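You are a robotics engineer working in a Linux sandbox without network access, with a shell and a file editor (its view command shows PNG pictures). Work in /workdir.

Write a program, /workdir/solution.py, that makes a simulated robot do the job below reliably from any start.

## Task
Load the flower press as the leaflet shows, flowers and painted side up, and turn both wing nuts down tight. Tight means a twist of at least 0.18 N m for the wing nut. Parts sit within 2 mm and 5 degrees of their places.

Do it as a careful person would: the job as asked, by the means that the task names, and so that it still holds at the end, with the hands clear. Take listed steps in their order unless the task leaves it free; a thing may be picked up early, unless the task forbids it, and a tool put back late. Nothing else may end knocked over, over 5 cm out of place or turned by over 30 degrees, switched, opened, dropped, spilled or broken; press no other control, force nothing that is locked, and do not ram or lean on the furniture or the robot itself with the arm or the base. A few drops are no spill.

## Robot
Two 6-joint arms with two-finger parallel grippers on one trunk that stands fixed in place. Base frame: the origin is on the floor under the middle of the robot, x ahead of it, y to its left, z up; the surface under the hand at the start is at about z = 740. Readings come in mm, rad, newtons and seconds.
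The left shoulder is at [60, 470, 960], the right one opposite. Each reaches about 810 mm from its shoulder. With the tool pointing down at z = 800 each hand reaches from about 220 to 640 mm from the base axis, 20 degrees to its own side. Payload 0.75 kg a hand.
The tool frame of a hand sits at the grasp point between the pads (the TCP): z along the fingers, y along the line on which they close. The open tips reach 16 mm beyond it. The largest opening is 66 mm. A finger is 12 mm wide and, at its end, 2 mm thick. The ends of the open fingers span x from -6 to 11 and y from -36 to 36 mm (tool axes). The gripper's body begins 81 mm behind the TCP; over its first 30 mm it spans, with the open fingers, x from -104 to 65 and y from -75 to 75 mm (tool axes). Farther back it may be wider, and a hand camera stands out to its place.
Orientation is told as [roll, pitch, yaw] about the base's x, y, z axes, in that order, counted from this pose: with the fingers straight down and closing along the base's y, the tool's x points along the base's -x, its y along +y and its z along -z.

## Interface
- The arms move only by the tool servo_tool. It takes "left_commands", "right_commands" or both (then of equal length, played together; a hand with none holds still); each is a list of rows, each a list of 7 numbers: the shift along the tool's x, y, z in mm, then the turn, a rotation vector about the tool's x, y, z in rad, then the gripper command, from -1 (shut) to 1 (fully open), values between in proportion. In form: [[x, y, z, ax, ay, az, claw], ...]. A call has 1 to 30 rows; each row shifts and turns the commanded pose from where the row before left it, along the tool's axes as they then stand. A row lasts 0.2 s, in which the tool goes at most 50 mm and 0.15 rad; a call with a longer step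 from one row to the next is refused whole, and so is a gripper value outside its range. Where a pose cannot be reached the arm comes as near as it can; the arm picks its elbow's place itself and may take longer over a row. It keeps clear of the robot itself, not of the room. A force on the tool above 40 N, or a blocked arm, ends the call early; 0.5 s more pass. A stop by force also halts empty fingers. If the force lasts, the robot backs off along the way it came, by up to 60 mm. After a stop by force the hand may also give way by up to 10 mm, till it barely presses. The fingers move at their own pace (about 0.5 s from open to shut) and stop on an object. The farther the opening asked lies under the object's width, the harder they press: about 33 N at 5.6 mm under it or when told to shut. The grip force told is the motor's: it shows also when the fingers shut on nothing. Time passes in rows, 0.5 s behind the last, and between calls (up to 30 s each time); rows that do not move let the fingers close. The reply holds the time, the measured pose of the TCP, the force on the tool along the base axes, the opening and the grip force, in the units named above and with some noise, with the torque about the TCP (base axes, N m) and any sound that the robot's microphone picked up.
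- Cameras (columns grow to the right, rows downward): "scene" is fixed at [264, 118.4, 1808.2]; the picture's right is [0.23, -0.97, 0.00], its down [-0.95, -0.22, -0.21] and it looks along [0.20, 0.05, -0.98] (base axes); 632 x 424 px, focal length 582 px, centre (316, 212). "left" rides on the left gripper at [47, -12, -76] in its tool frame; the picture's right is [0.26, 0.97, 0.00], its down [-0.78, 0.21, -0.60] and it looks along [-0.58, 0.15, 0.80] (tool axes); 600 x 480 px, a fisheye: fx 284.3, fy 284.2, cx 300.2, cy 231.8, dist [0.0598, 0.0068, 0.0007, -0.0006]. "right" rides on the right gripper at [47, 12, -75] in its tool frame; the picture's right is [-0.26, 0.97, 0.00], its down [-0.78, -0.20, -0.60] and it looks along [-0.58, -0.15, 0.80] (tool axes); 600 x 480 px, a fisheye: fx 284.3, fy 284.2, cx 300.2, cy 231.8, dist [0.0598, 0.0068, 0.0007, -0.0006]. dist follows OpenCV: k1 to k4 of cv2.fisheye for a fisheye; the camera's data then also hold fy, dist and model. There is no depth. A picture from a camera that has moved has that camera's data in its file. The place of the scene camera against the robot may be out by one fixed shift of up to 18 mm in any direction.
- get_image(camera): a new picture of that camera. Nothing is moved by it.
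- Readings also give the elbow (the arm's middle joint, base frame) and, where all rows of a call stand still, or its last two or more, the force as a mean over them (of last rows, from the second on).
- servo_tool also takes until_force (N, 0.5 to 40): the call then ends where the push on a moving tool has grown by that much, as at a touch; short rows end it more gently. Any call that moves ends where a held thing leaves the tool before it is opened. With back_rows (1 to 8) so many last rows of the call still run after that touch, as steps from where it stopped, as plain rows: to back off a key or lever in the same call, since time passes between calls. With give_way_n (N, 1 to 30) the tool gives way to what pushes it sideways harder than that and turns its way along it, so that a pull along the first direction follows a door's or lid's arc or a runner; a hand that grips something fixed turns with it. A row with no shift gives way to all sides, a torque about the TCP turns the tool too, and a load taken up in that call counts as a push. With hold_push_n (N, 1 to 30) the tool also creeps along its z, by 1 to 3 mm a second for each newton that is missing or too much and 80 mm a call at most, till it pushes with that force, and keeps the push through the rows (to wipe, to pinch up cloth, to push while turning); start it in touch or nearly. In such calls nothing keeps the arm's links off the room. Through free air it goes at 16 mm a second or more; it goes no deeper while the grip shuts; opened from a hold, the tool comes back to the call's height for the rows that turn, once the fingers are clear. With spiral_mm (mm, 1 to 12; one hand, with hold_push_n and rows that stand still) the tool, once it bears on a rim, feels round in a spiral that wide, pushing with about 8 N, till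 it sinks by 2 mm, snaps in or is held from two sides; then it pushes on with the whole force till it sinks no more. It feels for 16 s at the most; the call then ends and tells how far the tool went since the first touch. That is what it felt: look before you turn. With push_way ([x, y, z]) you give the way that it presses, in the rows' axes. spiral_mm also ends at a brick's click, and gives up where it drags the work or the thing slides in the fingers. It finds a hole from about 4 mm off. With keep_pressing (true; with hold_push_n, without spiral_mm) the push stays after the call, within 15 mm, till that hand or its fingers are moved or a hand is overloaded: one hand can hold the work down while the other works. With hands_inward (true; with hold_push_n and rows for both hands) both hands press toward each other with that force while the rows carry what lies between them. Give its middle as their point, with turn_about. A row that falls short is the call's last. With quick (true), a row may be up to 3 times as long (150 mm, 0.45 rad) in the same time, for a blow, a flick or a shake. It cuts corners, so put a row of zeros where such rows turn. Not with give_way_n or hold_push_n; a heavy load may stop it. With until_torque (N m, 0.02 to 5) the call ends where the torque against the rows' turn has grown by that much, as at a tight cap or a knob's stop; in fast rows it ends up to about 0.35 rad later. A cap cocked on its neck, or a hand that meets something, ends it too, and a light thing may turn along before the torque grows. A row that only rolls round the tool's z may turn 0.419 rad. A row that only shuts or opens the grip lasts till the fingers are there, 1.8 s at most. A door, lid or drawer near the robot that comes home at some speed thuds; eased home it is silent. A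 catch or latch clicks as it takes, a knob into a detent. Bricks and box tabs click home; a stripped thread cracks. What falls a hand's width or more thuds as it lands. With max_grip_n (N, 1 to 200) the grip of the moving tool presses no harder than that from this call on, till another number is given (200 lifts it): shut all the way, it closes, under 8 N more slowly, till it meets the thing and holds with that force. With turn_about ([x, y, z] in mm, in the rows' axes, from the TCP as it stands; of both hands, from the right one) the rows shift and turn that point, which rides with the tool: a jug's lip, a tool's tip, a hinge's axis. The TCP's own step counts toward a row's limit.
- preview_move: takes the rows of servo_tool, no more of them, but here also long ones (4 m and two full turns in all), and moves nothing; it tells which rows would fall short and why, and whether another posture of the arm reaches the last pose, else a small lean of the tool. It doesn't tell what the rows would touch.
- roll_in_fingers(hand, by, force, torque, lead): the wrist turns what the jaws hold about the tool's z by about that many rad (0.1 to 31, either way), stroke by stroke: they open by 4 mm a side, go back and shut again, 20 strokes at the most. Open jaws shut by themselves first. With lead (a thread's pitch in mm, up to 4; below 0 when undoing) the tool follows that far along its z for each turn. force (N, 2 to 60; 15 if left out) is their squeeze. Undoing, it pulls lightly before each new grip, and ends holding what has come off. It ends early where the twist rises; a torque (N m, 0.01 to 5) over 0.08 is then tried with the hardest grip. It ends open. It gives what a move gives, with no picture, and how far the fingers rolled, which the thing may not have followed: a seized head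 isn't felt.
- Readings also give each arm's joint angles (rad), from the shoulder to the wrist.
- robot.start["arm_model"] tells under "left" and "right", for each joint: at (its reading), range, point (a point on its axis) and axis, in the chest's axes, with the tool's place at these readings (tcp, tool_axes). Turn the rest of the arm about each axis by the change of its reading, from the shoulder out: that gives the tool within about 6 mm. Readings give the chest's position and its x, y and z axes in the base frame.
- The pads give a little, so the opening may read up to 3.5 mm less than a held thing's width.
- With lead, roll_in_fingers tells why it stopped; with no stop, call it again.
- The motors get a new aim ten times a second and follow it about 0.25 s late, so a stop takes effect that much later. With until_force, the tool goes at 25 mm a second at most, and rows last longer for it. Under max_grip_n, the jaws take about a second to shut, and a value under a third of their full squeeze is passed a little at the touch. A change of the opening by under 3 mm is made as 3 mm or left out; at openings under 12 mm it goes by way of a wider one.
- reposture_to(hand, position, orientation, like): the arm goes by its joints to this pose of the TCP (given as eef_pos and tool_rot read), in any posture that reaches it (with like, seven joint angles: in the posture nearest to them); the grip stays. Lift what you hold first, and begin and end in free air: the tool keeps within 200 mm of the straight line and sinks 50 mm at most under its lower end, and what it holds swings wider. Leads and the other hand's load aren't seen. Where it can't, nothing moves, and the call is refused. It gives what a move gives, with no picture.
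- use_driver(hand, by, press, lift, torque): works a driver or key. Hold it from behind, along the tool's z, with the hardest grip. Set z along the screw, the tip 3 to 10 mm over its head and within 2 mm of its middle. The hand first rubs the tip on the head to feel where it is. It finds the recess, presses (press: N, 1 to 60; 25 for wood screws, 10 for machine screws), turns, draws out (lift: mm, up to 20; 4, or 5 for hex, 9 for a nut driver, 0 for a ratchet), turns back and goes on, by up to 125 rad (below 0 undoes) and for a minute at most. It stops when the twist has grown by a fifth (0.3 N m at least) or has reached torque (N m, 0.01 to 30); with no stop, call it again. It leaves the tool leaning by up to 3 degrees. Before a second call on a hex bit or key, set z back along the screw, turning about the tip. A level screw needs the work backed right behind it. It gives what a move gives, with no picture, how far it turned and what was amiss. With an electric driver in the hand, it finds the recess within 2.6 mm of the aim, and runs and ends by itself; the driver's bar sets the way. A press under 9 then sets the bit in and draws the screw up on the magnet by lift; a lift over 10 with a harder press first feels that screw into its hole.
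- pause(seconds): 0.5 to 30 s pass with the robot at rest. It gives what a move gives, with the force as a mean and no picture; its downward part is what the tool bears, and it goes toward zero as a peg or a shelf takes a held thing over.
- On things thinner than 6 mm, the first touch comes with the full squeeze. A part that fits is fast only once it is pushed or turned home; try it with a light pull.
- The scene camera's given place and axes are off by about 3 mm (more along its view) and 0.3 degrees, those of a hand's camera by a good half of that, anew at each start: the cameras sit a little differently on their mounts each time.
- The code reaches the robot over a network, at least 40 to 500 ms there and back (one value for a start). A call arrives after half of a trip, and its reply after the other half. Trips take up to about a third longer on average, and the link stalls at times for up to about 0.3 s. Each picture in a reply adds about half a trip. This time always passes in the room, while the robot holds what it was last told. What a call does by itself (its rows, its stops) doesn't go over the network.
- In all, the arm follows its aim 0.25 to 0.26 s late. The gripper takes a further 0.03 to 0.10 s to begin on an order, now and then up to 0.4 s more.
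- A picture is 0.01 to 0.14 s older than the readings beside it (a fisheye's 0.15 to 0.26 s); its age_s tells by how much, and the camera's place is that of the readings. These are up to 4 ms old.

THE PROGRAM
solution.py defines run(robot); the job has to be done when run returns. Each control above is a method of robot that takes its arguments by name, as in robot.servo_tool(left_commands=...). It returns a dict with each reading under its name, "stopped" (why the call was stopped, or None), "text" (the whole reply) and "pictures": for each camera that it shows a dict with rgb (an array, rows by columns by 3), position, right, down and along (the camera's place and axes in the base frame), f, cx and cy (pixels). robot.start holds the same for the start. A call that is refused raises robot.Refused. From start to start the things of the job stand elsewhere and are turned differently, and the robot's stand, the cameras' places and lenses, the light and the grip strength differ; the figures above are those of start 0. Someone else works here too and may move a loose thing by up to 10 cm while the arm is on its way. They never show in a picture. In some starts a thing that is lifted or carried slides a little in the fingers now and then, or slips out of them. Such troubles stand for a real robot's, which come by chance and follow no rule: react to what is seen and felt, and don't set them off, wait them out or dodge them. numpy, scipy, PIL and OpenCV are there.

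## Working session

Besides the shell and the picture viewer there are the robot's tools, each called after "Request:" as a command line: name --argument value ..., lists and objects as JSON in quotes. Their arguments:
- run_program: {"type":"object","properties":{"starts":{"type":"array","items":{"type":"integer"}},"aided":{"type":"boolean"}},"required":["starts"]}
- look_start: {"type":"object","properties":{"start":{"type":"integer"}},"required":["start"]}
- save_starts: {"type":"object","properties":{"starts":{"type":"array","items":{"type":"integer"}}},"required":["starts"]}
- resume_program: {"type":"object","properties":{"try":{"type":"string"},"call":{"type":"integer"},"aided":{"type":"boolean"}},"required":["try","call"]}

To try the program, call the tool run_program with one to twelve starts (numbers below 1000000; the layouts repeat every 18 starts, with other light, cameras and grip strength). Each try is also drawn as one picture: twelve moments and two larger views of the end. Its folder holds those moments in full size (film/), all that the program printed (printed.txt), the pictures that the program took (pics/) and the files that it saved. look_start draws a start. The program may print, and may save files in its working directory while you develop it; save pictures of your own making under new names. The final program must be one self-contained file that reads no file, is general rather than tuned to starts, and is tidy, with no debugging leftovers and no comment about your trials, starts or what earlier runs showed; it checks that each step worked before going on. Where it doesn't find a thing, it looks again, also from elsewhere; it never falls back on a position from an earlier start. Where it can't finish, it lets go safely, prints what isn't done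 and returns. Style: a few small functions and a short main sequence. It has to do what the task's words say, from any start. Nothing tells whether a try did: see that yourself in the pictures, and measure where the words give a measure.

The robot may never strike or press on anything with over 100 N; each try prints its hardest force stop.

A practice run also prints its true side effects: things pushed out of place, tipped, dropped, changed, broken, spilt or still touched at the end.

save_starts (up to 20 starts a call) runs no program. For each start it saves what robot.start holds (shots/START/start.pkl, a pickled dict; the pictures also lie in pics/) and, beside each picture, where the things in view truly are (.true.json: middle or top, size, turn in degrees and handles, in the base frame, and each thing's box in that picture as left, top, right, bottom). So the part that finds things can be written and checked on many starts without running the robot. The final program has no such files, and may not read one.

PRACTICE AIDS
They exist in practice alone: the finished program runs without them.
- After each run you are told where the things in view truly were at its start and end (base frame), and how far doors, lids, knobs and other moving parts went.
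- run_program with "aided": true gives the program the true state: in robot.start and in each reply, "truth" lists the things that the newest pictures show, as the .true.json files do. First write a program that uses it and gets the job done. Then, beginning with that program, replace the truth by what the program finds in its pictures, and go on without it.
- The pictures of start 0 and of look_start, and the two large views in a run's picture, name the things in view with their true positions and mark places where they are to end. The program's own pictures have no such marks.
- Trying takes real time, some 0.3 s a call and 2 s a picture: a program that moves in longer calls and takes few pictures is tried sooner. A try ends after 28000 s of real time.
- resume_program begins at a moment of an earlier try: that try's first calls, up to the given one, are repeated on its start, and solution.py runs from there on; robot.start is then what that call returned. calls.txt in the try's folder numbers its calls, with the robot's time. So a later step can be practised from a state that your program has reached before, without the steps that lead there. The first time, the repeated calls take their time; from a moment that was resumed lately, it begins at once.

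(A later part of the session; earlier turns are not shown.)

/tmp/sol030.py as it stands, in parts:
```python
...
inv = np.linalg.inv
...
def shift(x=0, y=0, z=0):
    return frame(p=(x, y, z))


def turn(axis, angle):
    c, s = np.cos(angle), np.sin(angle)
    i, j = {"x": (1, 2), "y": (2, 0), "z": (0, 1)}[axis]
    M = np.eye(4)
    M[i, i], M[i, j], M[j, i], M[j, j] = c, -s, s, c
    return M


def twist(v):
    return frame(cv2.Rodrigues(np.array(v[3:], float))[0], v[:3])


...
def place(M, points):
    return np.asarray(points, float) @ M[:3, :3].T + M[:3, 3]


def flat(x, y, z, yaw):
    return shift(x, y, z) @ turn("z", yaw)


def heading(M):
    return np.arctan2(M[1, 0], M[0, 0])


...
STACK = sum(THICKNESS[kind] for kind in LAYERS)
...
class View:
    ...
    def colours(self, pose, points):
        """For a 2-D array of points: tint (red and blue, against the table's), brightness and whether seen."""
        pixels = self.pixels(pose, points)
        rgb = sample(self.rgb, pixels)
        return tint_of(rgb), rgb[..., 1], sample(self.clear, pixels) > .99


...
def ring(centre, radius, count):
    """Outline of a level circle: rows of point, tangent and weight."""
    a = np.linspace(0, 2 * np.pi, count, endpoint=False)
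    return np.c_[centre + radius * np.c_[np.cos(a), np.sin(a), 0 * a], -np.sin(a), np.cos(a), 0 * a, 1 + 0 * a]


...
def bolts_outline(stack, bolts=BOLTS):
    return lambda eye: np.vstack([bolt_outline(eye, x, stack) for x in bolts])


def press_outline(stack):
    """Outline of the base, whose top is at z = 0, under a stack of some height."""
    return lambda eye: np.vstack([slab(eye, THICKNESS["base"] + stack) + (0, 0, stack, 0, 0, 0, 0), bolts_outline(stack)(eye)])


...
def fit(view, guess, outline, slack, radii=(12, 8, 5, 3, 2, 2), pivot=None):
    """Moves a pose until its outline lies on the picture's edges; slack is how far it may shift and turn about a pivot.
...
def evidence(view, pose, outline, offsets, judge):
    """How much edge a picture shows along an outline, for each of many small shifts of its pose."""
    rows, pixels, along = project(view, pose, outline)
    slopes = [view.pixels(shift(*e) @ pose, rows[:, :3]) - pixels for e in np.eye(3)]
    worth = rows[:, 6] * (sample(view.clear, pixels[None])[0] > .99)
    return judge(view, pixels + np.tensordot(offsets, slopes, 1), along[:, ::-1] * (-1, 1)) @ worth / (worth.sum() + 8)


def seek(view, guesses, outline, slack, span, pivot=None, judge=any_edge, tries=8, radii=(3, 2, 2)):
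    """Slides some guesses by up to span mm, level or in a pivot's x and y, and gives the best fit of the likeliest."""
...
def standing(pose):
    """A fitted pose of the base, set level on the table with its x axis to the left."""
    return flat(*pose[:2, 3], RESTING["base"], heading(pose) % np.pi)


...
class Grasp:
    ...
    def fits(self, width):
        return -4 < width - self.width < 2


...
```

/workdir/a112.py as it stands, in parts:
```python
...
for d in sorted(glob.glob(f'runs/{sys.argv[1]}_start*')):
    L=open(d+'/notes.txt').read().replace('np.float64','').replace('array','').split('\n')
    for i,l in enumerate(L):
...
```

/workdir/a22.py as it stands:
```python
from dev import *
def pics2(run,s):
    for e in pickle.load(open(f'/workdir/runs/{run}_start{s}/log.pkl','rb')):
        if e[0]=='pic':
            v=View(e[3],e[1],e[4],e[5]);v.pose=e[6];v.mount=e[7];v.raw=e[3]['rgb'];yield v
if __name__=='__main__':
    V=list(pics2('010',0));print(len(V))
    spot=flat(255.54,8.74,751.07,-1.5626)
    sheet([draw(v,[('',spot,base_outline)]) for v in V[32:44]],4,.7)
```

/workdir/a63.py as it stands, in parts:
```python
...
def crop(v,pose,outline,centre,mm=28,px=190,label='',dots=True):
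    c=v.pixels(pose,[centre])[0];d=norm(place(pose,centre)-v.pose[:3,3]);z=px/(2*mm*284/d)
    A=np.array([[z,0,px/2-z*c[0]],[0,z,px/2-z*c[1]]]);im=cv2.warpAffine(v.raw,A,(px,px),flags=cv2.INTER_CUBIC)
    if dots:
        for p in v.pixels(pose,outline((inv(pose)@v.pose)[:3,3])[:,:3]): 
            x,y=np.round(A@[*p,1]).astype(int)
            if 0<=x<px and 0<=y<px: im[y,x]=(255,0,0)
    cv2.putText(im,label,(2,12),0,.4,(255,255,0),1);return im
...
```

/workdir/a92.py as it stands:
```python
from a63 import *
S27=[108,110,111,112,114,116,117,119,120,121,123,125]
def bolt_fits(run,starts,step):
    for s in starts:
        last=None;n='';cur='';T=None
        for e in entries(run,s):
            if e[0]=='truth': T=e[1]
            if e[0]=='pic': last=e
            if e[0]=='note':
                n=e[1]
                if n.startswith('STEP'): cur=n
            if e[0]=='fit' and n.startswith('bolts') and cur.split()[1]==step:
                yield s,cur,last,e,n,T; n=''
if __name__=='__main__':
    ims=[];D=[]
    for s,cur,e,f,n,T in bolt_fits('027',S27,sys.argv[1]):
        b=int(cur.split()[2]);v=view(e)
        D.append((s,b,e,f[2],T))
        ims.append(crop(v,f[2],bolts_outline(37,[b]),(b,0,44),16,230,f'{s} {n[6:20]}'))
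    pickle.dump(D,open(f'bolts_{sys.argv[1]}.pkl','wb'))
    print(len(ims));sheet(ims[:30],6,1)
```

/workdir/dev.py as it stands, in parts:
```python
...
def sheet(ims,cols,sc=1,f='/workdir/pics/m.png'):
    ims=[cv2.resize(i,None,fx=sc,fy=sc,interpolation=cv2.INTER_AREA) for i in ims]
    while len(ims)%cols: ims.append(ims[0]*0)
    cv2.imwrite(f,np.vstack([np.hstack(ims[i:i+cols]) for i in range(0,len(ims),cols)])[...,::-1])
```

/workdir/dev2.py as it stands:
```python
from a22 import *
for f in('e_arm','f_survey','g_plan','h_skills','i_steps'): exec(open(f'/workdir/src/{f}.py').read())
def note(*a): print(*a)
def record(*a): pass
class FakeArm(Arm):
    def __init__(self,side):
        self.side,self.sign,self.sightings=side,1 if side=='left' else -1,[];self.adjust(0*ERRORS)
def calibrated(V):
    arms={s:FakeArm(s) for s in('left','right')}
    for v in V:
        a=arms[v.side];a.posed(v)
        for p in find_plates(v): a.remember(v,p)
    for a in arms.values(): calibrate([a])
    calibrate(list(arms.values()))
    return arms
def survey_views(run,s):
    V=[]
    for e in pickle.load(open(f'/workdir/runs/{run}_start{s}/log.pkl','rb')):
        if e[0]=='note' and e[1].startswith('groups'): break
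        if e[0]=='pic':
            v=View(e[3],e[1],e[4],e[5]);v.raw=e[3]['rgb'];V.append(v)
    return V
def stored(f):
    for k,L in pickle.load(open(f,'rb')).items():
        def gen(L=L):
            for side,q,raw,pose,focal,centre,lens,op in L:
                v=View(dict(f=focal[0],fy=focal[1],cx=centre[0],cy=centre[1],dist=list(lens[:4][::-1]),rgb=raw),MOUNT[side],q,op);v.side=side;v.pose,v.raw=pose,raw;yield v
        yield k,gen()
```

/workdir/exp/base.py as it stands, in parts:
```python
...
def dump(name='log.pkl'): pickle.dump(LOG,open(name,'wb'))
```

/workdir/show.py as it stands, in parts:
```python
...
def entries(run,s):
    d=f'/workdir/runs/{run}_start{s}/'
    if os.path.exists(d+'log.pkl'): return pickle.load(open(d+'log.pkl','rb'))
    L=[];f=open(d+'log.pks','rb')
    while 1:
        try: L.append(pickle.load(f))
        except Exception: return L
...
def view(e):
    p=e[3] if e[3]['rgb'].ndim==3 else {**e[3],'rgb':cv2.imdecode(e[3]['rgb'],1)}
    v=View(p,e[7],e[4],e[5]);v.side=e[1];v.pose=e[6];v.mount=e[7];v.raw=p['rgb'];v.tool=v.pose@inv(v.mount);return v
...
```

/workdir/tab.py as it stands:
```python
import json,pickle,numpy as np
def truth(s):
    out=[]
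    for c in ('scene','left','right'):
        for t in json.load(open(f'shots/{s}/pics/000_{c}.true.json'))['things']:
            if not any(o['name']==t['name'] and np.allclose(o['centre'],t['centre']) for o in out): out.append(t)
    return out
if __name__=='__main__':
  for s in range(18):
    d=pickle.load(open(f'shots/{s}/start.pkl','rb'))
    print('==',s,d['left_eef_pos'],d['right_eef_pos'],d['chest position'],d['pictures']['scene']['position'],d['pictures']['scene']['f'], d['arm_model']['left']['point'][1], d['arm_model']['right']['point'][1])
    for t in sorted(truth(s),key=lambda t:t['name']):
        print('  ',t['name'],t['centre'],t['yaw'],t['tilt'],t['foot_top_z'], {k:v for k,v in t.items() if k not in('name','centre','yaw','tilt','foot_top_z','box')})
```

```bash
cd /workdir && grep -h TROUBLE runs/030_*/notes.txt | sort | uniq -c | sort -rn; awk '/STEP add_layer pad/{n++} n>=4' runs/030_start135/notes.txt | cut -c1-220 | sed 's/np.float64//g; s/array//g' | head -40
```

```text
      8 TROUBLE the nut is not where it was
      7 TROUBLE the wing nut is not on its bolt
      5 TROUBLE the arm was stopped on its way
      5 TROUBLE found no way to take the pad
      3 TROUBLE the nut did not come up
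      2 TROUBLE the nut is not in the fingers
      2 TROUBLE the fingers missed the nut
      2 TROUBLE found no way to take hold of the press
      2 TROUBLE found no way to take a wing nut
      1 TROUBLE the wing nut is not where it was put
      1 TROUBLE the washer is not in the fingers
      1 TROUBLE the washer does not lie around its bolt
      1 TROUBLE the washer did not go onto the press
      1 TROUBLE the press is not where it was
      1 TROUBLE the pad is not in the fingers
      1 TROUBLE the nut did not go onto the press
      1 TROUBLE the fingers missed the fern
      1 TROUBLE the base is not in the fingers
      1 TROUBLE found no way to take a washer
STEP add_layer pad t 840.0 call 357
plan ('left', 'pad', ([590., 216., 758.]), 1.0, (1.4), ([272., -75., 784.]))
press [-4.13 -0.2   0.17 -0.16 -2.66  9.15] 0.61
bolts [-0.91  0.44 -0.02 -0.08 -0.12 13.2 ]
refit pad [-0.2   1.68 -0.45 -4.53 -1.92 -5.86] 0.93
refit pad [ 0.09 -0.03  0.5   1.01  1.01 -1.26] 0.89
at grasp [ 0.23 -0.47  0.21  1.98 -0.19  0.06]
in hand pad [-0.37 -0.42  0.02  2.14  1.69 -5.14] 0.9 53.6 [-58.1    0.38   8.93]
in hand pad [ 0.05 -0.14 -0.11  2.89  0.24  0.33] 0.9 53.6 [-58.05   0.23   8.83]
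lined up 6 [-0.18  0.11 -0.01 -0.08] [ 8.97 10.24]
in hand pad [ -0.    -0.02   0.    -2.29 -15.29  -0.08] 0.95 53.6 [-58.01   0.21   7.91]
SUNK pad [-1.35 -2.89] 0.015 [-0.1, -1.9, 4.8]
in hand pad [-0.38 -0.   -4.45  6.12 -6.25  3.94] 0.94 53.6 [-58.37  -0.02   3.09]
SUNK pad [-1.5  -2.88] 0.026 [-4.0, 10.8, 3.3]
in hand pad [  -0.67    1.13   -7.96 -176.51  -17.65   -0.41] 0.93 50.0 [-58.89  -0.35  -5.82]
TROUBLE the pad is not in the fingers
small [589.59 -55.09 750.  ] [0.61, 0.42, 0.38] ('nut', ([596.83, -54.93, 746.66]), (-0.0))
small [350.8   32.46 750.  ] [0.85, 0.63, 0.48] ('washer', ([348.9 ,  34.48, 755.87]), (1.0))
small [363.03 -31.84 750.  ] [0.87, 0.66, 0.61] ('washer', ([361.64, -34.91, 755.67]), (1.0))
small [384.48 179.97 750.  ] [0.67] ('nut', ([384.12, 181.37, 739.99]), (1.0))
groups {'base': 1, 'pad': 1} [('board', 0.87, 357.0, -424.0, 753.0), ('nut', 0.61, 597.0, -55.0, 747.0), ('washer', 0.85, 349.0, 34.0, 756.0), ('washer', 0.87, 362.0, -35.0, 756.0), ('nut', 0.67, 384.0, 181.0, 740.0)]
groups {'base': 1, 'pad': 1} [('nut', 0.61, 597.0, -55.0, 747.0), ('washer', 0.85, 349.0, 34.0, 756.0), ('washer', 0.87, 362.0, -35.0, 756.0), ('nut', 0.67, 384.0, 181.0, 740.0), ('board', 0.95, 357.0, -424.0, 753.0)]
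groups {'pad': 1} [('nut', 0.61, 597.0, -55.0, 747.0), ('washer', 0.85, 349.0, 34.0, 756.0), ('washer', 0.87, 362.0, -35.0, 756.0), ('nut', 0.67, 384.0, 181.0, 740.0), ('base', 0.77, 274.0, -75.0, 754.0), ('board', 0.95,
STEP add_layer pad t 1251.6 call 519
plan None
TROUBLE found no way to take the pad
small [588.45 -56.34 750.  ] [0.57, 0.45, 0.39] ('nut', ([596.71, -55.7 , 746.97]), (-0.0))
small [348.9   34.48 750.  ] [0.84, 0.63, 0.59] ('washer', ([349.75,  35.69, 755.84]), (1.0))
small [361.64 -34.91 750.  ] [0.85, 0.77, 0.61] ('washer', ([361.  , -33.36, 755.8 ]), (1.0))
small [384.16 181.42 750.  ] [0.59] ('nut', ([383.91, 181.55, 740.06]), (1.0))
groups {'base': 1, 'pad': 1} [('board', 0.86, 358.0, -424.0, 753.0), ('nut', 0.57, 597.0, -56.0, 747.0), ('washer', 0.84, 350.0, 36.0, 756.0), ('washer', 0.85, 361.0, -33.0, 756.0), ('nut', 0.59, 384.0, 182.0, 740.0)]
groups {'base': 1, 'pad': 1} [('nut', 0.57, 597.0, -56.0, 747.0), ('washer', 0.84, 350.0, 36.0, 756.0), ('washer', 0.85, 361.0, -33.0, 756.0), ('nut', 0.59, 384.0, 182.0, 740.0), ('board', 0.94, 356.0, -424.0, 754.0)]
groups {'pad': 1} [('nut', 0.57, 597.0, -56.0, 747.0), ('washer', 0.84, 350.0, 36.0, 756.0), ('washer', 0.85, 361.0, -33.0, 756.0), ('nut', 0.59, 384.0, 182.0, 740.0), ('base', 0.78, 274.0, -75.0, 754.0), ('board', 0.94,
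STEP add_layer pad t 1599.5 call 641
plan None
TROUBLE found no way to take the pad
small [588.3  -56.98 750.  ] [0.57, 0.4, 0.39] ('nut', ([596.66, -55.56, 746.75]), (-0.0))
small [349.75  35.69 750.  ] [0.86, 0.61, 0.49] ('washer', ([348.97,  34.85, 755.86]), (1.0))
small [361.   -33.36 750.  ] [0.84, 0.72, 0.62] ('washer', ([361.68, -33.74, 755.56]), (1.0))
small [383.91 181.52 750.  ] [0.59] ('nut', ([383.98, 181.29, 739.94]), (1.0))
```

```bash
cd /workdir; python show.py 030 135 'STEP add_layer pad' 3 '[0,4,5,6]' 0 0 600 420 1.0 2; python - <<'E'
from a92 import *
for s,e,f,n,T in fits('030',[135],''):
    if n.startswith(('press','bolts')): print(n[:70],f[2][:3,3].round(1),round(np.degrees(heading(f[2])),1),[(t['centre'],t['yaw']) for t in T if 'base' in t['name']])
E
```

```text
press [-0.65 -2.63 -0.31  0.2   0.84 64.55] 0.92 [275.6 -75.9 753.7] 88.0 [([274.0, -69.0, 771.0], -92.0)]
press [ 2.47  1.77  0.19  1.6  -1.32 -4.3 ] 0.9 [273.9 -73.4 754.2] 87.7 [([274.0, -69.0, 771.0], -92.0)]
bolts [-0.01 -0.04  0.01 -0.   -0.09 -0.43] [273.9 -73.4 754.2] 87.7 [([274.0, -69.0, 771.0], -92.0)]
press [-1.97  1.05  0.6   2.45 -0.42 -0.99] 0.78 [272.8 -75.3 754.6] 87.6 [([273.0, -70.0, 771.0], -92.0)]
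press [ 0.36 -0.29  0.71  5.02  0.59  0.79] 0.84 [273.1 -75.  754.7] 87.7 [([273.0, -70.0, 771.0], -92.0)]
bolts [ 0.36 -0.41 -0.   -0.03  0.03  0.41] [273.5 -74.6 754.7] 87.7 [([273.0, -70.0, 771.0], -92.0)]
press [-1.82  1.26  0.8   3.26 -0.34 -0.17] 0.74 [272.2 -76.4 754.8] 87.7 [([273.0, -72.0, 771.0], -92.0)]
press [0.2  0.34 1.12 2.02 3.29 0.38] 0.77 [271.9 -76.2 755.1] 87.7 [([273.0, -72.0, 771.0], -92.0)]
bolts [ 0.47 -0.93  0.01 -0.08  0.08 -0.48] [272.8 -75.7 755.1] 87.7 [([273.0, -72.0, 771.0], -92.0)]
press [2.14 0.48 1.02 1.78 3.45 4.3 ] 0.8 [272.4 -73.6 755. ] 87.9 [([273.0, -69.0, 771.0], -92.0)]
press [-0.98 -0.13  0.78  1.45  4.59  0.91] 0.68 [272.5 -74.6 754.8] 88.0 [([273.0, -69.0, 771.0], -92.0)]
bolts [ 0.58 -0.67 -0.   -0.02 -0.04 -0.72] [273.2 -74.  754.8] 88.0 [([273.0, -69.0, 771.0], -92.0)]
press [ 0.27  0.38  0.57 -0.25  6.7  -6.62] 0.63 [272.8 -73.7 754.6] 87.6 [([273.0, -69.0, 771.0], -92.0)]
press [-1.65 -0.47  0.32  1.23 -1.02 -3.41] 0.54 [273.2 -75.4 754.3] 87.4 [([273.0, -69.0, 771.0], -92.0)]
bolts [ 2.2   0.07 -0.02  0.01 -0.13 12.69] [273.3 -73.2 754.3] 88.1 [([273.0, -69.0, 771.0], -92.0)]
press [ 1.28 -0.22  1.09  0.58  3.65  6.74] 0.66 [273.5 -71.9 755.1] 88.5 [([273.0, -68.0, 771.0], -92.0)]
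press [-0.3   0.14  0.63  0.47 -3.81 -9.26] 0.75 [273.4 -72.2 754.6] 88.0 [([273.0, -68.0, 771.0], -92.0)]
bolts [-0.04 -0.03 -0.    0.01  0.02 -0.6 ] [273.4 -72.2 754.6] 87.9 [([273.0, -68.0, 771.0], -92.0)]
press [-2.64  1.26  0.43  1.55 -1.31 -2.55] 0.65 [272.1 -74.8 754.4] 87.8 [([273.0, -69.0, 771.0], -92.0)]
press [-4.13 -0.2   0.17 -0.16 -2.66  9.15] 0.61 [272.1 -79.  754.2] 88.3 [([273.0, -69.0, 771.0], -92.0)]
bolts [-0.91  0.44 -0.02 -0.08 -0.12 13.2 ] [271.6 -79.9 754.1] 89.1 [([273.0, -69.0, 771.0], -92.0)]
```

View /workdir/pics/m.png

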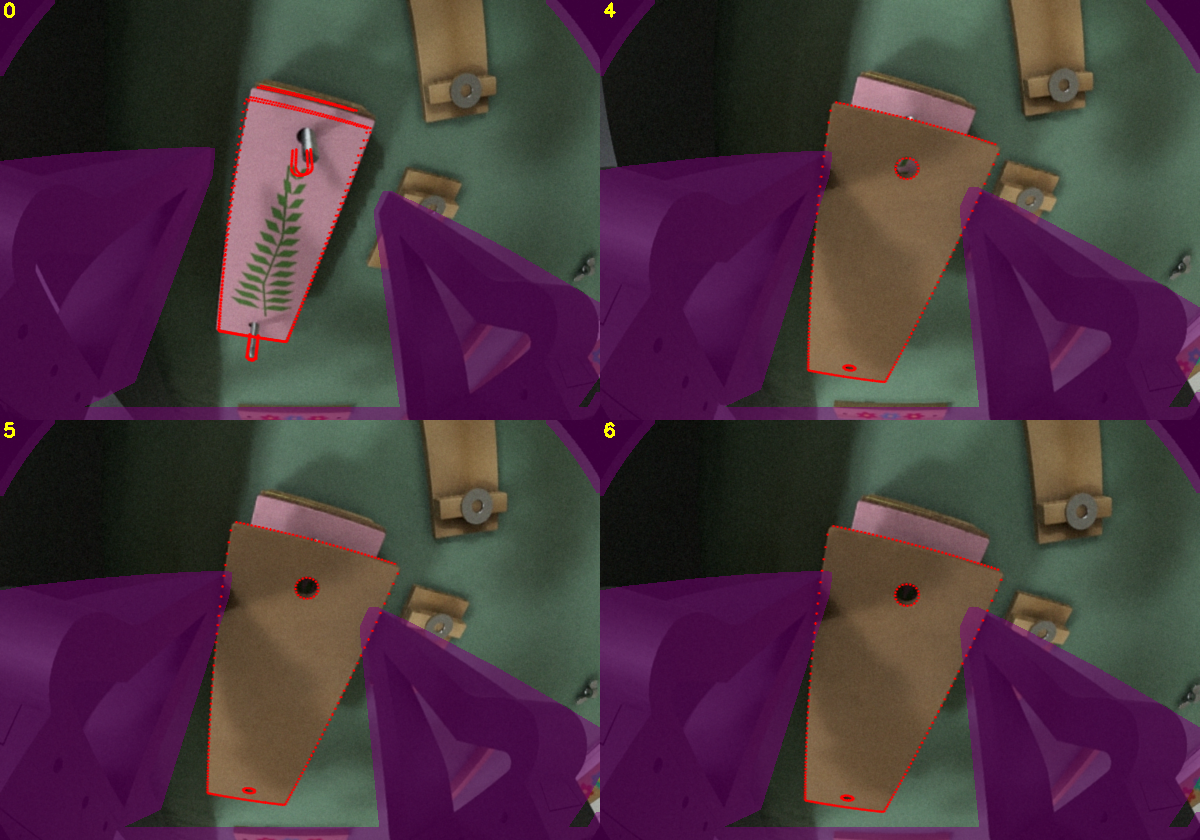

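```bash
cd /workdir && cat dev2.py dev.py | head -60; cat > a113.py <<'E'
"""collect all press measurements: view, guess, result, stack, truth"""
from a92 import *
import re
S30=[126,127,129,131,132,133,135,136,139,140,142,143]
D=[]
for run,starts in (('030',S30),):
  for s in starts:
    last=None;n='';step=''
    for e in entries(run,s):
        if e[0]=='truth': T=e[1]
        if e[0]=='pic': last=e
        if e[0]=='note':
            n=e[1]
            if n.startswith('STEP'): step=n
        if e[0]=='fit' and n.startswith('press'):
            v=np.array(re.search(r'\[([^\]]*)\]',n).group(1).split(),float)*(1,1,1,1e-3,1e-3,1e-3)
            b=[t for t in T if 'base' in t['name']]
            D.append(dict(run=run,s=s,e=last,guess=standing(e[2]@inv(twist(v))),pose=e[2],stack=e[1],m=float(n.split()[-1]),truth=b and (b[0]['centre'],b[0]['yaw']),step=step,bolts=None))
            n=''
        if e[0]=='fit' and n.startswith('bolts'):
            D[-1]['bolts']=e[2];n=''
for s in S30:
  for side in ('left','right'):
    R=[d for d in D if d['s']==s and d['truth'] and d['e'][1]==side]
    if not R: continue
    off=np.median([d['pose'][:2,3]-d['truth'][0][:2] for d in R],0)
    dy=np.median([(heading(d['pose'])-np.radians(d['truth'][1])+np.pi/2)%np.pi-np.pi/2 for d in R])
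    for d in R: d['true']=standing(flat(*(off+d['truth'][0][:2]),754,np.radians(d['truth'][1])+dy))
D=[d for d in D if 'true' in d]
for i,d in enumerate(D):
    err=(inv(d['true'])@d['pose'])[:2,3]
    if abs(err).max()>2.5: print(i,d['s'],d['step'][5:22],d['stack'],d['m'],err.round(1),'guess',(inv(d['true'])@d['guess'])[:2,3].round(1),'bolts' if d['bolts'] is not None else '',(inv(d['true'])@d['e'][6])[:3,3].round())
print(len(D))
pickle.dump(D,open('press30.pkl','wb'))
E
python a113.py
```

```text
from a22 import *
for f in('e_arm','f_survey','g_plan','h_skills','i_steps'): exec(open(f'/workdir/src/{f}.py').read())
def note(*a): print(*a)
def record(*a): pass
class FakeArm(Arm):
    def __init__(self,side):
        self.side,self.sign,self.sightings=side,1 if side=='left' else -1,[];self.adjust(0*ERRORS)
def calibrated(V):
    arms={s:FakeArm(s) for s in('left','right')}
    for v in V:
        a=arms[v.side];a.posed(v)
        for p in find_plates(v): a.remember(v,p)
    for a in arms.values(): calibrate([a])
    calibrate(list(arms.values()))
    return arms
def survey_views(run,s):
    V=[]
    for e in pickle.load(open(f'/workdir/runs/{run}_start{s}/log.pkl','rb')):
        if e[0]=='note' and e[1].startswith('groups'): break
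        if e[0]=='pic':
            v=View(e[3],e[1],e[4],e[5]);v.raw=e[3]['rgb'];V.append(v)
    return V
def stored(f):
    for k,L in pickle.load(open(f,'rb')).items():
        def gen(L=L):
            for side,q,raw,pose,focal,centre,lens,op in L:
                v=View(dict(f=focal[0],fy=focal[1],cx=centre[0],cy=centre[1],dist=list(lens[:4][::-1]),rgb=raw),MOUNT[side],q,op);v.side=side;v.pose,v.raw=pose,raw;yield v
        yield k,gen()
import pickle,glob,time,sys
for f in('a_geom','a0_const','c_see','d_find'): exec(open(f'/workdir/src/{f}.py').read())
from tab import truth
np.set_printoptions(precision=2,suppress=True,linewidth=200)
NAMES={'cardboard pad':'pad','daisy blotter':'daisy','violet blotter':'violet','fern blotter':'fern','painted board':'board','press base':'base','washer':'washer','wing nut':'nut'}
def pics(run,s):
    for e in pickle.load(open(f'/workdir/runs/{run}_start{s}/log.pkl','rb')):
        if e[0]=='pic':
            v=View(e[3],e[1],e[4],66);v.pose=forward(e[1],e[4])@MOUNT[e[1]];v.tag,v.raw=e[2],e[3]['rgb'];yield v
def draw(v,items,sc=1):
    im=v.raw.copy();im[v.clear<1]=im[v.clear<1]//2+np.array([60,0,60],np.uint8)
    im=cv2.resize(im,None,fx=sc,fy=sc,interpolation=cv2.INTER_CUBIC)
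    for name,pose,ol in items:
        uv=v.pixels(pose,ol((inv(pose)@v.pose)[:3,3])[:,:3])
        for u in uv:
            if np.all(abs(u)<3000): cv2.circle(im,tuple(np.round(((u+.5)*sc-.5)*16).astype(int)),10,(255,0,0),-1,cv2.LINE_AA,4)
        if name: cv2.putText(im,name,tuple((uv.mean(0)*sc).astype(int)),0,.5,(255,255,0),2)
    return im
def sheet(ims,cols,sc=1,f='/workdir/pics/m.png'):
    ims=[cv2.resize(i,None,fx=sc,fy=sc,interpolation=cv2.INTER_AREA) for i in ims]
    while len(ims)%cols: ims.append(ims[0]*0)
    cv2.imwrite(f,np.vstack([np.hstack(ims[i:i+cols]) for i in range(0,len(ims),cols)])[...,::-1])
12 126 add_layer fern t  21 0.84 [2.6 0.5] guess [-1.2 -0.2]  [150.  13. 143.]
35 127 bring_base - t 38 0 0.78 [0.8 2.6] guess [-0.5  2.9]  [ 16.  62. 207.]
54 127 add_washer 70 t 1 37 0.55 [ 4.3 -0.4] guess [-0.8 -0.7] bolts [112.  16. 183.]
77 129 add_layer violet  11 0.44 [-5.2  0.6] guess [-1.3  0.3] bolts [103.  13. 140.]
78 129 add_layer violet  14 0.57 [-3.3 -1.2] guess [-2.2 -1.5]  [102.   8. 153.]
83 129 add_layer pad t 9 21 0.48 [-4.4  0.5] guess [-0.9  0.6] bolts [104.  12. 141.]
99 129 tighten -70 t 135 37 0.59 [ 4.4 -0. ] guess [1.7 0.8]  [-96. -39. 166.]
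101 129 tighten 70 t 1812 37 0.56 [-6.1  0.3] guess [ 0.3 -1.2]  [127. -28. 182.]
105 131 bring_base - t 41 0 0.91 [-0.6 -2.5] guess [-0.2 -0.9]  [ 53.  39. 209.]
149 132 add_layer fern t  21 0.68 [-2.8  1.3] guess [1.9 0.2]  [-131.   15.  155.]
188 133 add_washer -70 t  37 0.65 [-2.9  0.5] guess [-0.3  1.5] bolts [-109.   23.  182.]
190 133 add_washer -70 t  37 0.57 [-4.4  0.3] guess [-0.8  0.5]  [-108.   23.  179.]
241 135 add_layer pad t 8 21 0.61 [-4.8  0.4] guess [-0.7  0.6] bolts [105.  13. 143.]
255 136 add_layer fern t  21 0.71 [-4.   0.2] guess [-3.1 -2. ]  [161.  10. 127.]
380 142 start_nut 70 t 22 37 0.61 [0.4 2.7] guess [ 0.6 -2.2] bolts [ 82. -52. 197.]
416 143 tighten -70 t 137 37 0.39 [-23.5  -0.4] guess [-35.5   3.6]  [-107.  -43.  189.]
418 143 tighten -70 t 137 37 0.61 [-4.3 -0.1] guess [ 0.1 -0.6]  [125. -32. 183.]
440
```

```bash
cd /workdir && cat > a114.py <<'E'
from a92 import *
D=pickle.load(open('press30.pkl','rb'))
ims=[]
for i in (54,77,83,99,101,149,188,190,241,255,418,78):
    d=D[i];v=view(d['e']);ol=press_outline(d['stack'])
    p,_,m=fit(v,d['true'],ol,(5,5,.3,.003,.003,.05),(3,2,2))
    print(i,d['m'],round(m,2),(inv(d['true'])@p)[:3,3])
    x=70*np.sign((inv(p)@v.pose)[0,3])
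    ims.append(crop(v,p,ol,(x,0,d['stack']),40,300,f'{i} {m:.2f} was {d["m"]}'))
sheet(ims,4,1)
E
python a114.py
```

```text
54 0.55 0.58 [ 0.09 -0.44 -0.07]
77 0.44 0.41 [-0.84  0.2   0.21]
83 0.48 0.42 [-1.02  0.21  0.34]
99 0.59 0.58 [0.17 0.01 0.04]
101 0.56 0.48 [0.17 0.25 0.13]
149 0.68 0.66 [-1.41  1.13  0.  ]
188 0.65 0.52 [-0.64  0.66  0.15]
190 0.57 0.48 [-0.26  0.37  0.11]
241 0.61 0.41 [-0.99  0.4   0.21]
255 0.71 0.61 [-0.97  0.09  0.29]
418 0.61 0.52 [ 0.33 -0.18  0.27]
78 0.57 0.47 [-0.54 -0.63  0.54]
```

View /workdir/pics/m.png

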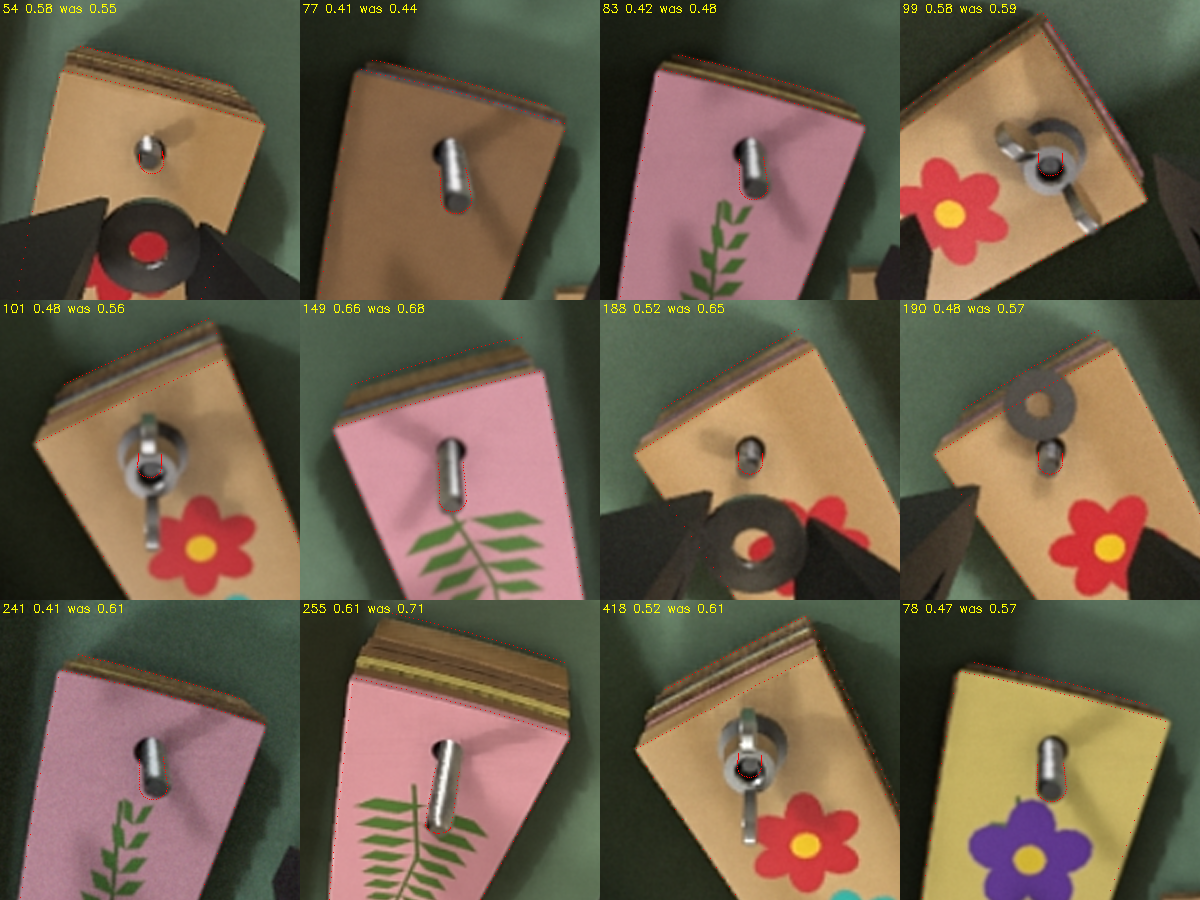

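```bash
cd /workdir && cat > a115.py <<'E'
from a92 import *
D=pickle.load(open('press30.pkl','rb'))
out=[]
for i,d in enumerate(D):
    if d['bolts'] is None or not d['step'].startswith('STEP add_layer'): continue
    v=view(d['e']);ol=bolts_outline(d['stack'])
    res=[]
    for dx in (0,-3,3):
        pose=d['pose']@shift(dx)
        p,_,m=seek(v,[pose@turn('z',y) for y in np.arange(-3,4)*.006],ol,(.5,.5,.1,.001,.001,.008),8,judge=outer_edge,tries=1)
        p2,_,m2=seek(v,[p@turn('z',y) for y in np.arange(-1,2)*.004],ol,(.5,.5,.1,.001,.001,.008),1.5,judge=outer_edge,tries=1)
        res.append((p,m,p2,m2))
    sc=lambda p:evidence(v,p,ol,np.zeros((1,3)),outer_edge)[0]
    df=lambda p:np.abs(place(p,[(-70,0,0),(70,0,0)])-place(d['bolts'],[(-70,0,0),(70,0,0)])).max()
    out.append((i,d['s'],d['stack'],sc(d['bolts']),[ (df(r[0]),sc(r[0]),r[1],df(r[2])) for r in res]))
    if max(df(r[0]) for r in res)>.5 or sc(d['bolts'])<.3: print(i,d['s'],d['stack'],round(sc(d['bolts']),2),np.array(out[-1][4]).round(2).tolist())
print(len(out),np.sort([o[3] for o in out])[:12],np.sort([o[4][0][1] for o in out])[:12],np.sort([o[4][0][2] for o in out])[:12])
E
time python a115.py
```

```text
77 129 11 0.63 [[0.86, 0.69, 0.66, 0.8], [0.78, 0.67, 0.62, 0.81], [0.77, 0.69, 0.62, 0.81]]
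241 135 21 0.47 [[5.77, 0.57, 0.74, 5.72], [5.71, 0.57, 0.77, 5.71], [5.81, 0.57, 0.7, 5.75]]
243 136 0 0.77 [[0.94, 0.65, 0.56, 0.06], [0.02, 0.77, 0.55, 0.01], [0.12, 0.77, 0.54, 0.02]]
289 139 21 0.71 [[0.01, 0.71, 0.85, 0.03], [0.01, 0.71, 0.82, 0.03], [0.6, 0.67, 0.52, 0.02]]
96 [0.47 0.59 0.62 0.63 0.63 0.64 0.65 0.65 0.68 0.68 0.68 0.69] [0.57 0.58 0.62 0.63 0.65 0.65 0.65 0.67 0.67 0.68 0.68 0.69] [0.54 0.56 0.56 0.58 0.58 0.59 0.59 0.62 0.62 0.62 0.63 0.64]
real	0m13.131s
user	0m12.742s
sys	0m0.219s
```

```bash
cd /workdir && cat > a116.py <<'E'
from a92 import *
S30=[126,127,129,131,132,133,135,136,139,140,142,143]
ims=[]
for s,e,f,n,T in fits('030',S30,'seated'):
    m=[float(x) for x in n.split()[-2:]]
    if m[0]*m[1]<.45: continue
    v=view(e);p=f[2]
    mb=fit(v,p@shift(0,0,-STACK-2),bolts_outline(STACK,[0]),(.25,.25,.01,1e-4,1e-4,1e-4),(2,2,2))[2]
    t,l,_=v.colours(p,ring(0,1.2,8)[None,:,:3]);t2,l2,_=v.colours(p,ring(0,12.5,16)[None,:,:3])
    t3,l3,_=v.colours(p@shift(z=9),ring(0,1.2,8)[None,:,:3])
    print(s,n[7:],round(mb,2),'hole',np.median(t[0],0),round(np.median(l)/np.median(l2),2),'board',np.median(t2[0],0),'tip',np.median(t3[0],0),round(np.median(l3)/np.median(l2),2))
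    ims.append(crop(v,p,washer_outline,(0,0,0),16,150,f'{s} {mb:.2f}',False))
sheet(ims,8,1)
E
time python a116.py
```

```text
126 [ 1.39 -1.3   0.3 ] 0.79 1.0 0.7 hole [0.24 0.08] 0.79 board [ 0.37 -0.1 ] tip [0.22 0.17] 0.92
126 [ 0.75 -0.96 -0.54] 0.83 1.0 0.49 hole [0.19 0.22] 0.97 board [ 0.41 -0.15] tip [0.24 0.13] 0.56
126 [ 1.18 -1.34  0.15] 0.83 1.0 0.78 hole [0.23 0.11] 0.77 board [ 0.38 -0.11] tip [0.22 0.14] 0.78
126 [ 1.39 -0.93 -0.39] 0.83 1.0 0.31 hole [0.28 0.08] 0.75 board [ 0.4  -0.14] tip [0.25 0.12] 0.69
127 [ 1.32  0.58 -0.28] 0.83 1.0 0.64 hole [0.25 0.12] 0.76 board [ 0.41 -0.14] tip [0.27 0.11] 0.54
127 [ 1.36  0.58 -0.33] 0.83 1.0 0.44 hole [0.22 0.17] 1.01 board [ 0.41 -0.13] tip [0.25 0.14] 0.49
127 [1.22 0.48 0.05] 0.83 1.0 0.67 hole [0.27 0.04] 0.69 board [ 0.4  -0.12] tip [0.25 0.14] 0.76
127 [ 1.35  0.77 -0.18] 0.83 1.0 0.41 hole [0.27 0.09] 0.71 board [ 0.4  -0.12] tip [0.25 0.13] 0.66
129 [ 1.07 -1.06 -0.39] 0.83 1.0 0.4 hole [0.23 0.18] 0.97 board [ 0.41 -0.15] tip [0.26 0.12] 0.58
129 [ 0.45 -0.01 -0.54] 0.83 1.0 0.51 hole [0.2 0.2] 1.08 board [ 0.41 -0.14] tip [0.27 0.13] 0.58
129 [-0.21 -0.64  0.08] 0.83 1.0 0.26 hole [0.25 0.07] 0.8 board [ 0.39 -0.13] tip [0.25 0.13] 0.76
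129 [-0.61  0.51 -0.05] 0.83 1.0 0.4 hole [0.3  0.09] 0.75 board [ 0.43 -0.15] tip [0.27 0.13] 0.68
131 [-0.17 -0.94 -0.34] 0.83 1.0 0.34 hole [0.23 0.18] 0.8 board [ 0.42 -0.16] tip [0.28 0.1 ] 0.59
131 [ 0.11 -0.7  -0.28] 0.83 1.0 0.41 hole [0.19 0.21] 0.81 board [ 0.42 -0.15] tip [0.29 0.13] 0.52
131 [ 0.1  -0.85 -0.09] 0.83 1.0 0.4 hole [0.25 0.1 ] 0.81 board [ 0.41 -0.13] tip [0.24 0.14] 0.74
131 [ 0.59 -0.58 -0.18] 0.83 1.0 0.32 hole [0.31 0.09] 0.77 board [ 0.42 -0.15] tip [0.25 0.15] 0.65
132 [-0.33 -0.73 -0.59] 0.83 1.0 0.35 hole [0.19 0.21] 1.35 board [ 0.4  -0.14] tip [0.25 0.11] 0.66
132 [ 0.   -1.27 -0.63] 0.83 1.0 0.41 hole [0.2  0.19] 0.97 board [ 0.42 -0.16] tip [0.26 0.13] 0.55
132 [ 0.19 -0.85 -0.4 ] 0.83 1.0 0.3 hole [0.25 0.09] 0.78 board [ 0.4  -0.14] tip [0.24 0.13] 0.78
133 [-7.67  3.4  -0.23] 0.77 1.0 0.16 hole [ 0.4  -0.11] 1.08 board [ 0.39 -0.11] tip [ 0.37 -0.07] 0.94
133 [ 1.07 -0.06 -0.28] 0.83 1.0 0.43 hole [0.21 0.2 ] 1.44 board [ 0.42 -0.15] tip [0.27 0.12] 0.62
136 [ 0.69 -0.4   0.19] 0.81 1.0 0.68 hole [0.26 0.09] 0.83 board [ 0.4  -0.13] tip [0.23 0.16] 0.87
136 [ 0.82 -0.3  -0.08] 0.83 1.0 0.33 hole [0.2  0.21] 1.0 board [ 0.4  -0.14] tip [0.26 0.13] 0.51
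136 [ 0.63 -0.41 -0.2 ] 0.83 1.0 0.37 hole [0.26 0.08] 0.78 board [ 0.4  -0.13] tip [0.26 0.14] 0.79
136 [ 0.36 -0.43 -0.12] 0.83 1.0 0.75 hole [0.28 0.11] 0.76 board [ 0.4  -0.12] tip [0.26 0.14] 0.78
139 [ 1.07 -0.64 -0.26] 0.83 1.0 0.34 hole [0.17 0.25] 1.32 board [ 0.41 -0.16] tip [0.26 0.11] 0.68
139 [ 1.23 -0.3  -0.21] 0.83 1.0 0.3 hole [0.18 0.24] 1.37 board [ 0.42 -0.17] tip [0.27 0.11] 0.67
139 [ 1.23 -0.68 -0.17] 0.83 1.0 0.68 hole [0.25 0.1 ] 0.78 board [ 0.39 -0.14] tip [0.26 0.14] 0.78
139 [ 0.91 -0.03 -0.08] 0.83 1.0 0.61 hole [0.25 0.1 ] 0.8 board [ 0.41 -0.15] tip [0.25 0.14] 0.81
140 [ 0.35 -0.41 -0.26] 0.83 1.0 0.35 hole [0.2  0.19] 1.24 board [ 0.4  -0.15] tip [0.26 0.12] 0.67
140 [-0.81  0.59 -0.6 ] 0.83 1.0 0.43 hole [0.21 0.18] 1.25 board [ 0.42 -0.18] tip [0.26 0.09] 0.72
140 [-0.14  0.11 -0.48] 0.83 1.0 0.64 hole [0.25 0.1 ] 0.68 board [ 0.4  -0.15] tip [0.26 0.12] 0.61
140 [-0.66  0.96 -0.33] 0.83 1.0 0.36 hole [0.3  0.08] 0.76 board [ 0.42 -0.17] tip [0.26 0.12] 0.68
142 [ 1.45 -1.11 -0.22] 0.83 1.0 0.51 hole [0.25 0.08] 0.78 board [ 0.4  -0.13] tip [0.24 0.15] 0.78
142 [ 1.2  -1.99 -0.36] 0.83 1.0 0.57 hole [0.22 0.2 ] 1.02 board [ 0.41 -0.15] tip [0.26 0.1 ] 0.71
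142 [ 1.46 -1.4  -0.28] 0.83 1.0 0.54 hole [0.25 0.07] 0.78 board [ 0.4  -0.13] tip [0.26 0.11] 0.77
142 [-0.41 -3.29  0.13] 0.83 1.0 0.62 hole [0.24 0.08] 0.83 board [ 0.41 -0.15] tip [0.25 0.13] 0.83
143 [ 0.18 -0.92 -0.08] 0.83 1.0 0.63 hole [0.24 0.15] 0.84 board [ 0.41 -0.15] tip [0.26 0.11] 0.54
143 [ 1.23 -0.76 -0.26] 0.83 1.0 0.37 hole [0.22 0.23] 1.49 board [ 0.42 -0.16] tip [0.28 0.11] 0.71
143 [-0.33 -0.87 -0.31] 0.83 1.0 0.63 hole [0.24 0.09] 0.77 board [ 0.4  -0.15] tip [0.25 0.11] 0.65
143 [ 0.87 -0.71 -0.22] 0.83 1.0 0.6 hole [0.29 0.08] 0.79 board [ 0.42 -0.15] tip [0.26 0.13] 0.67
real	0m2.646s
user	0m1.913s
sys	0m0.516s
```

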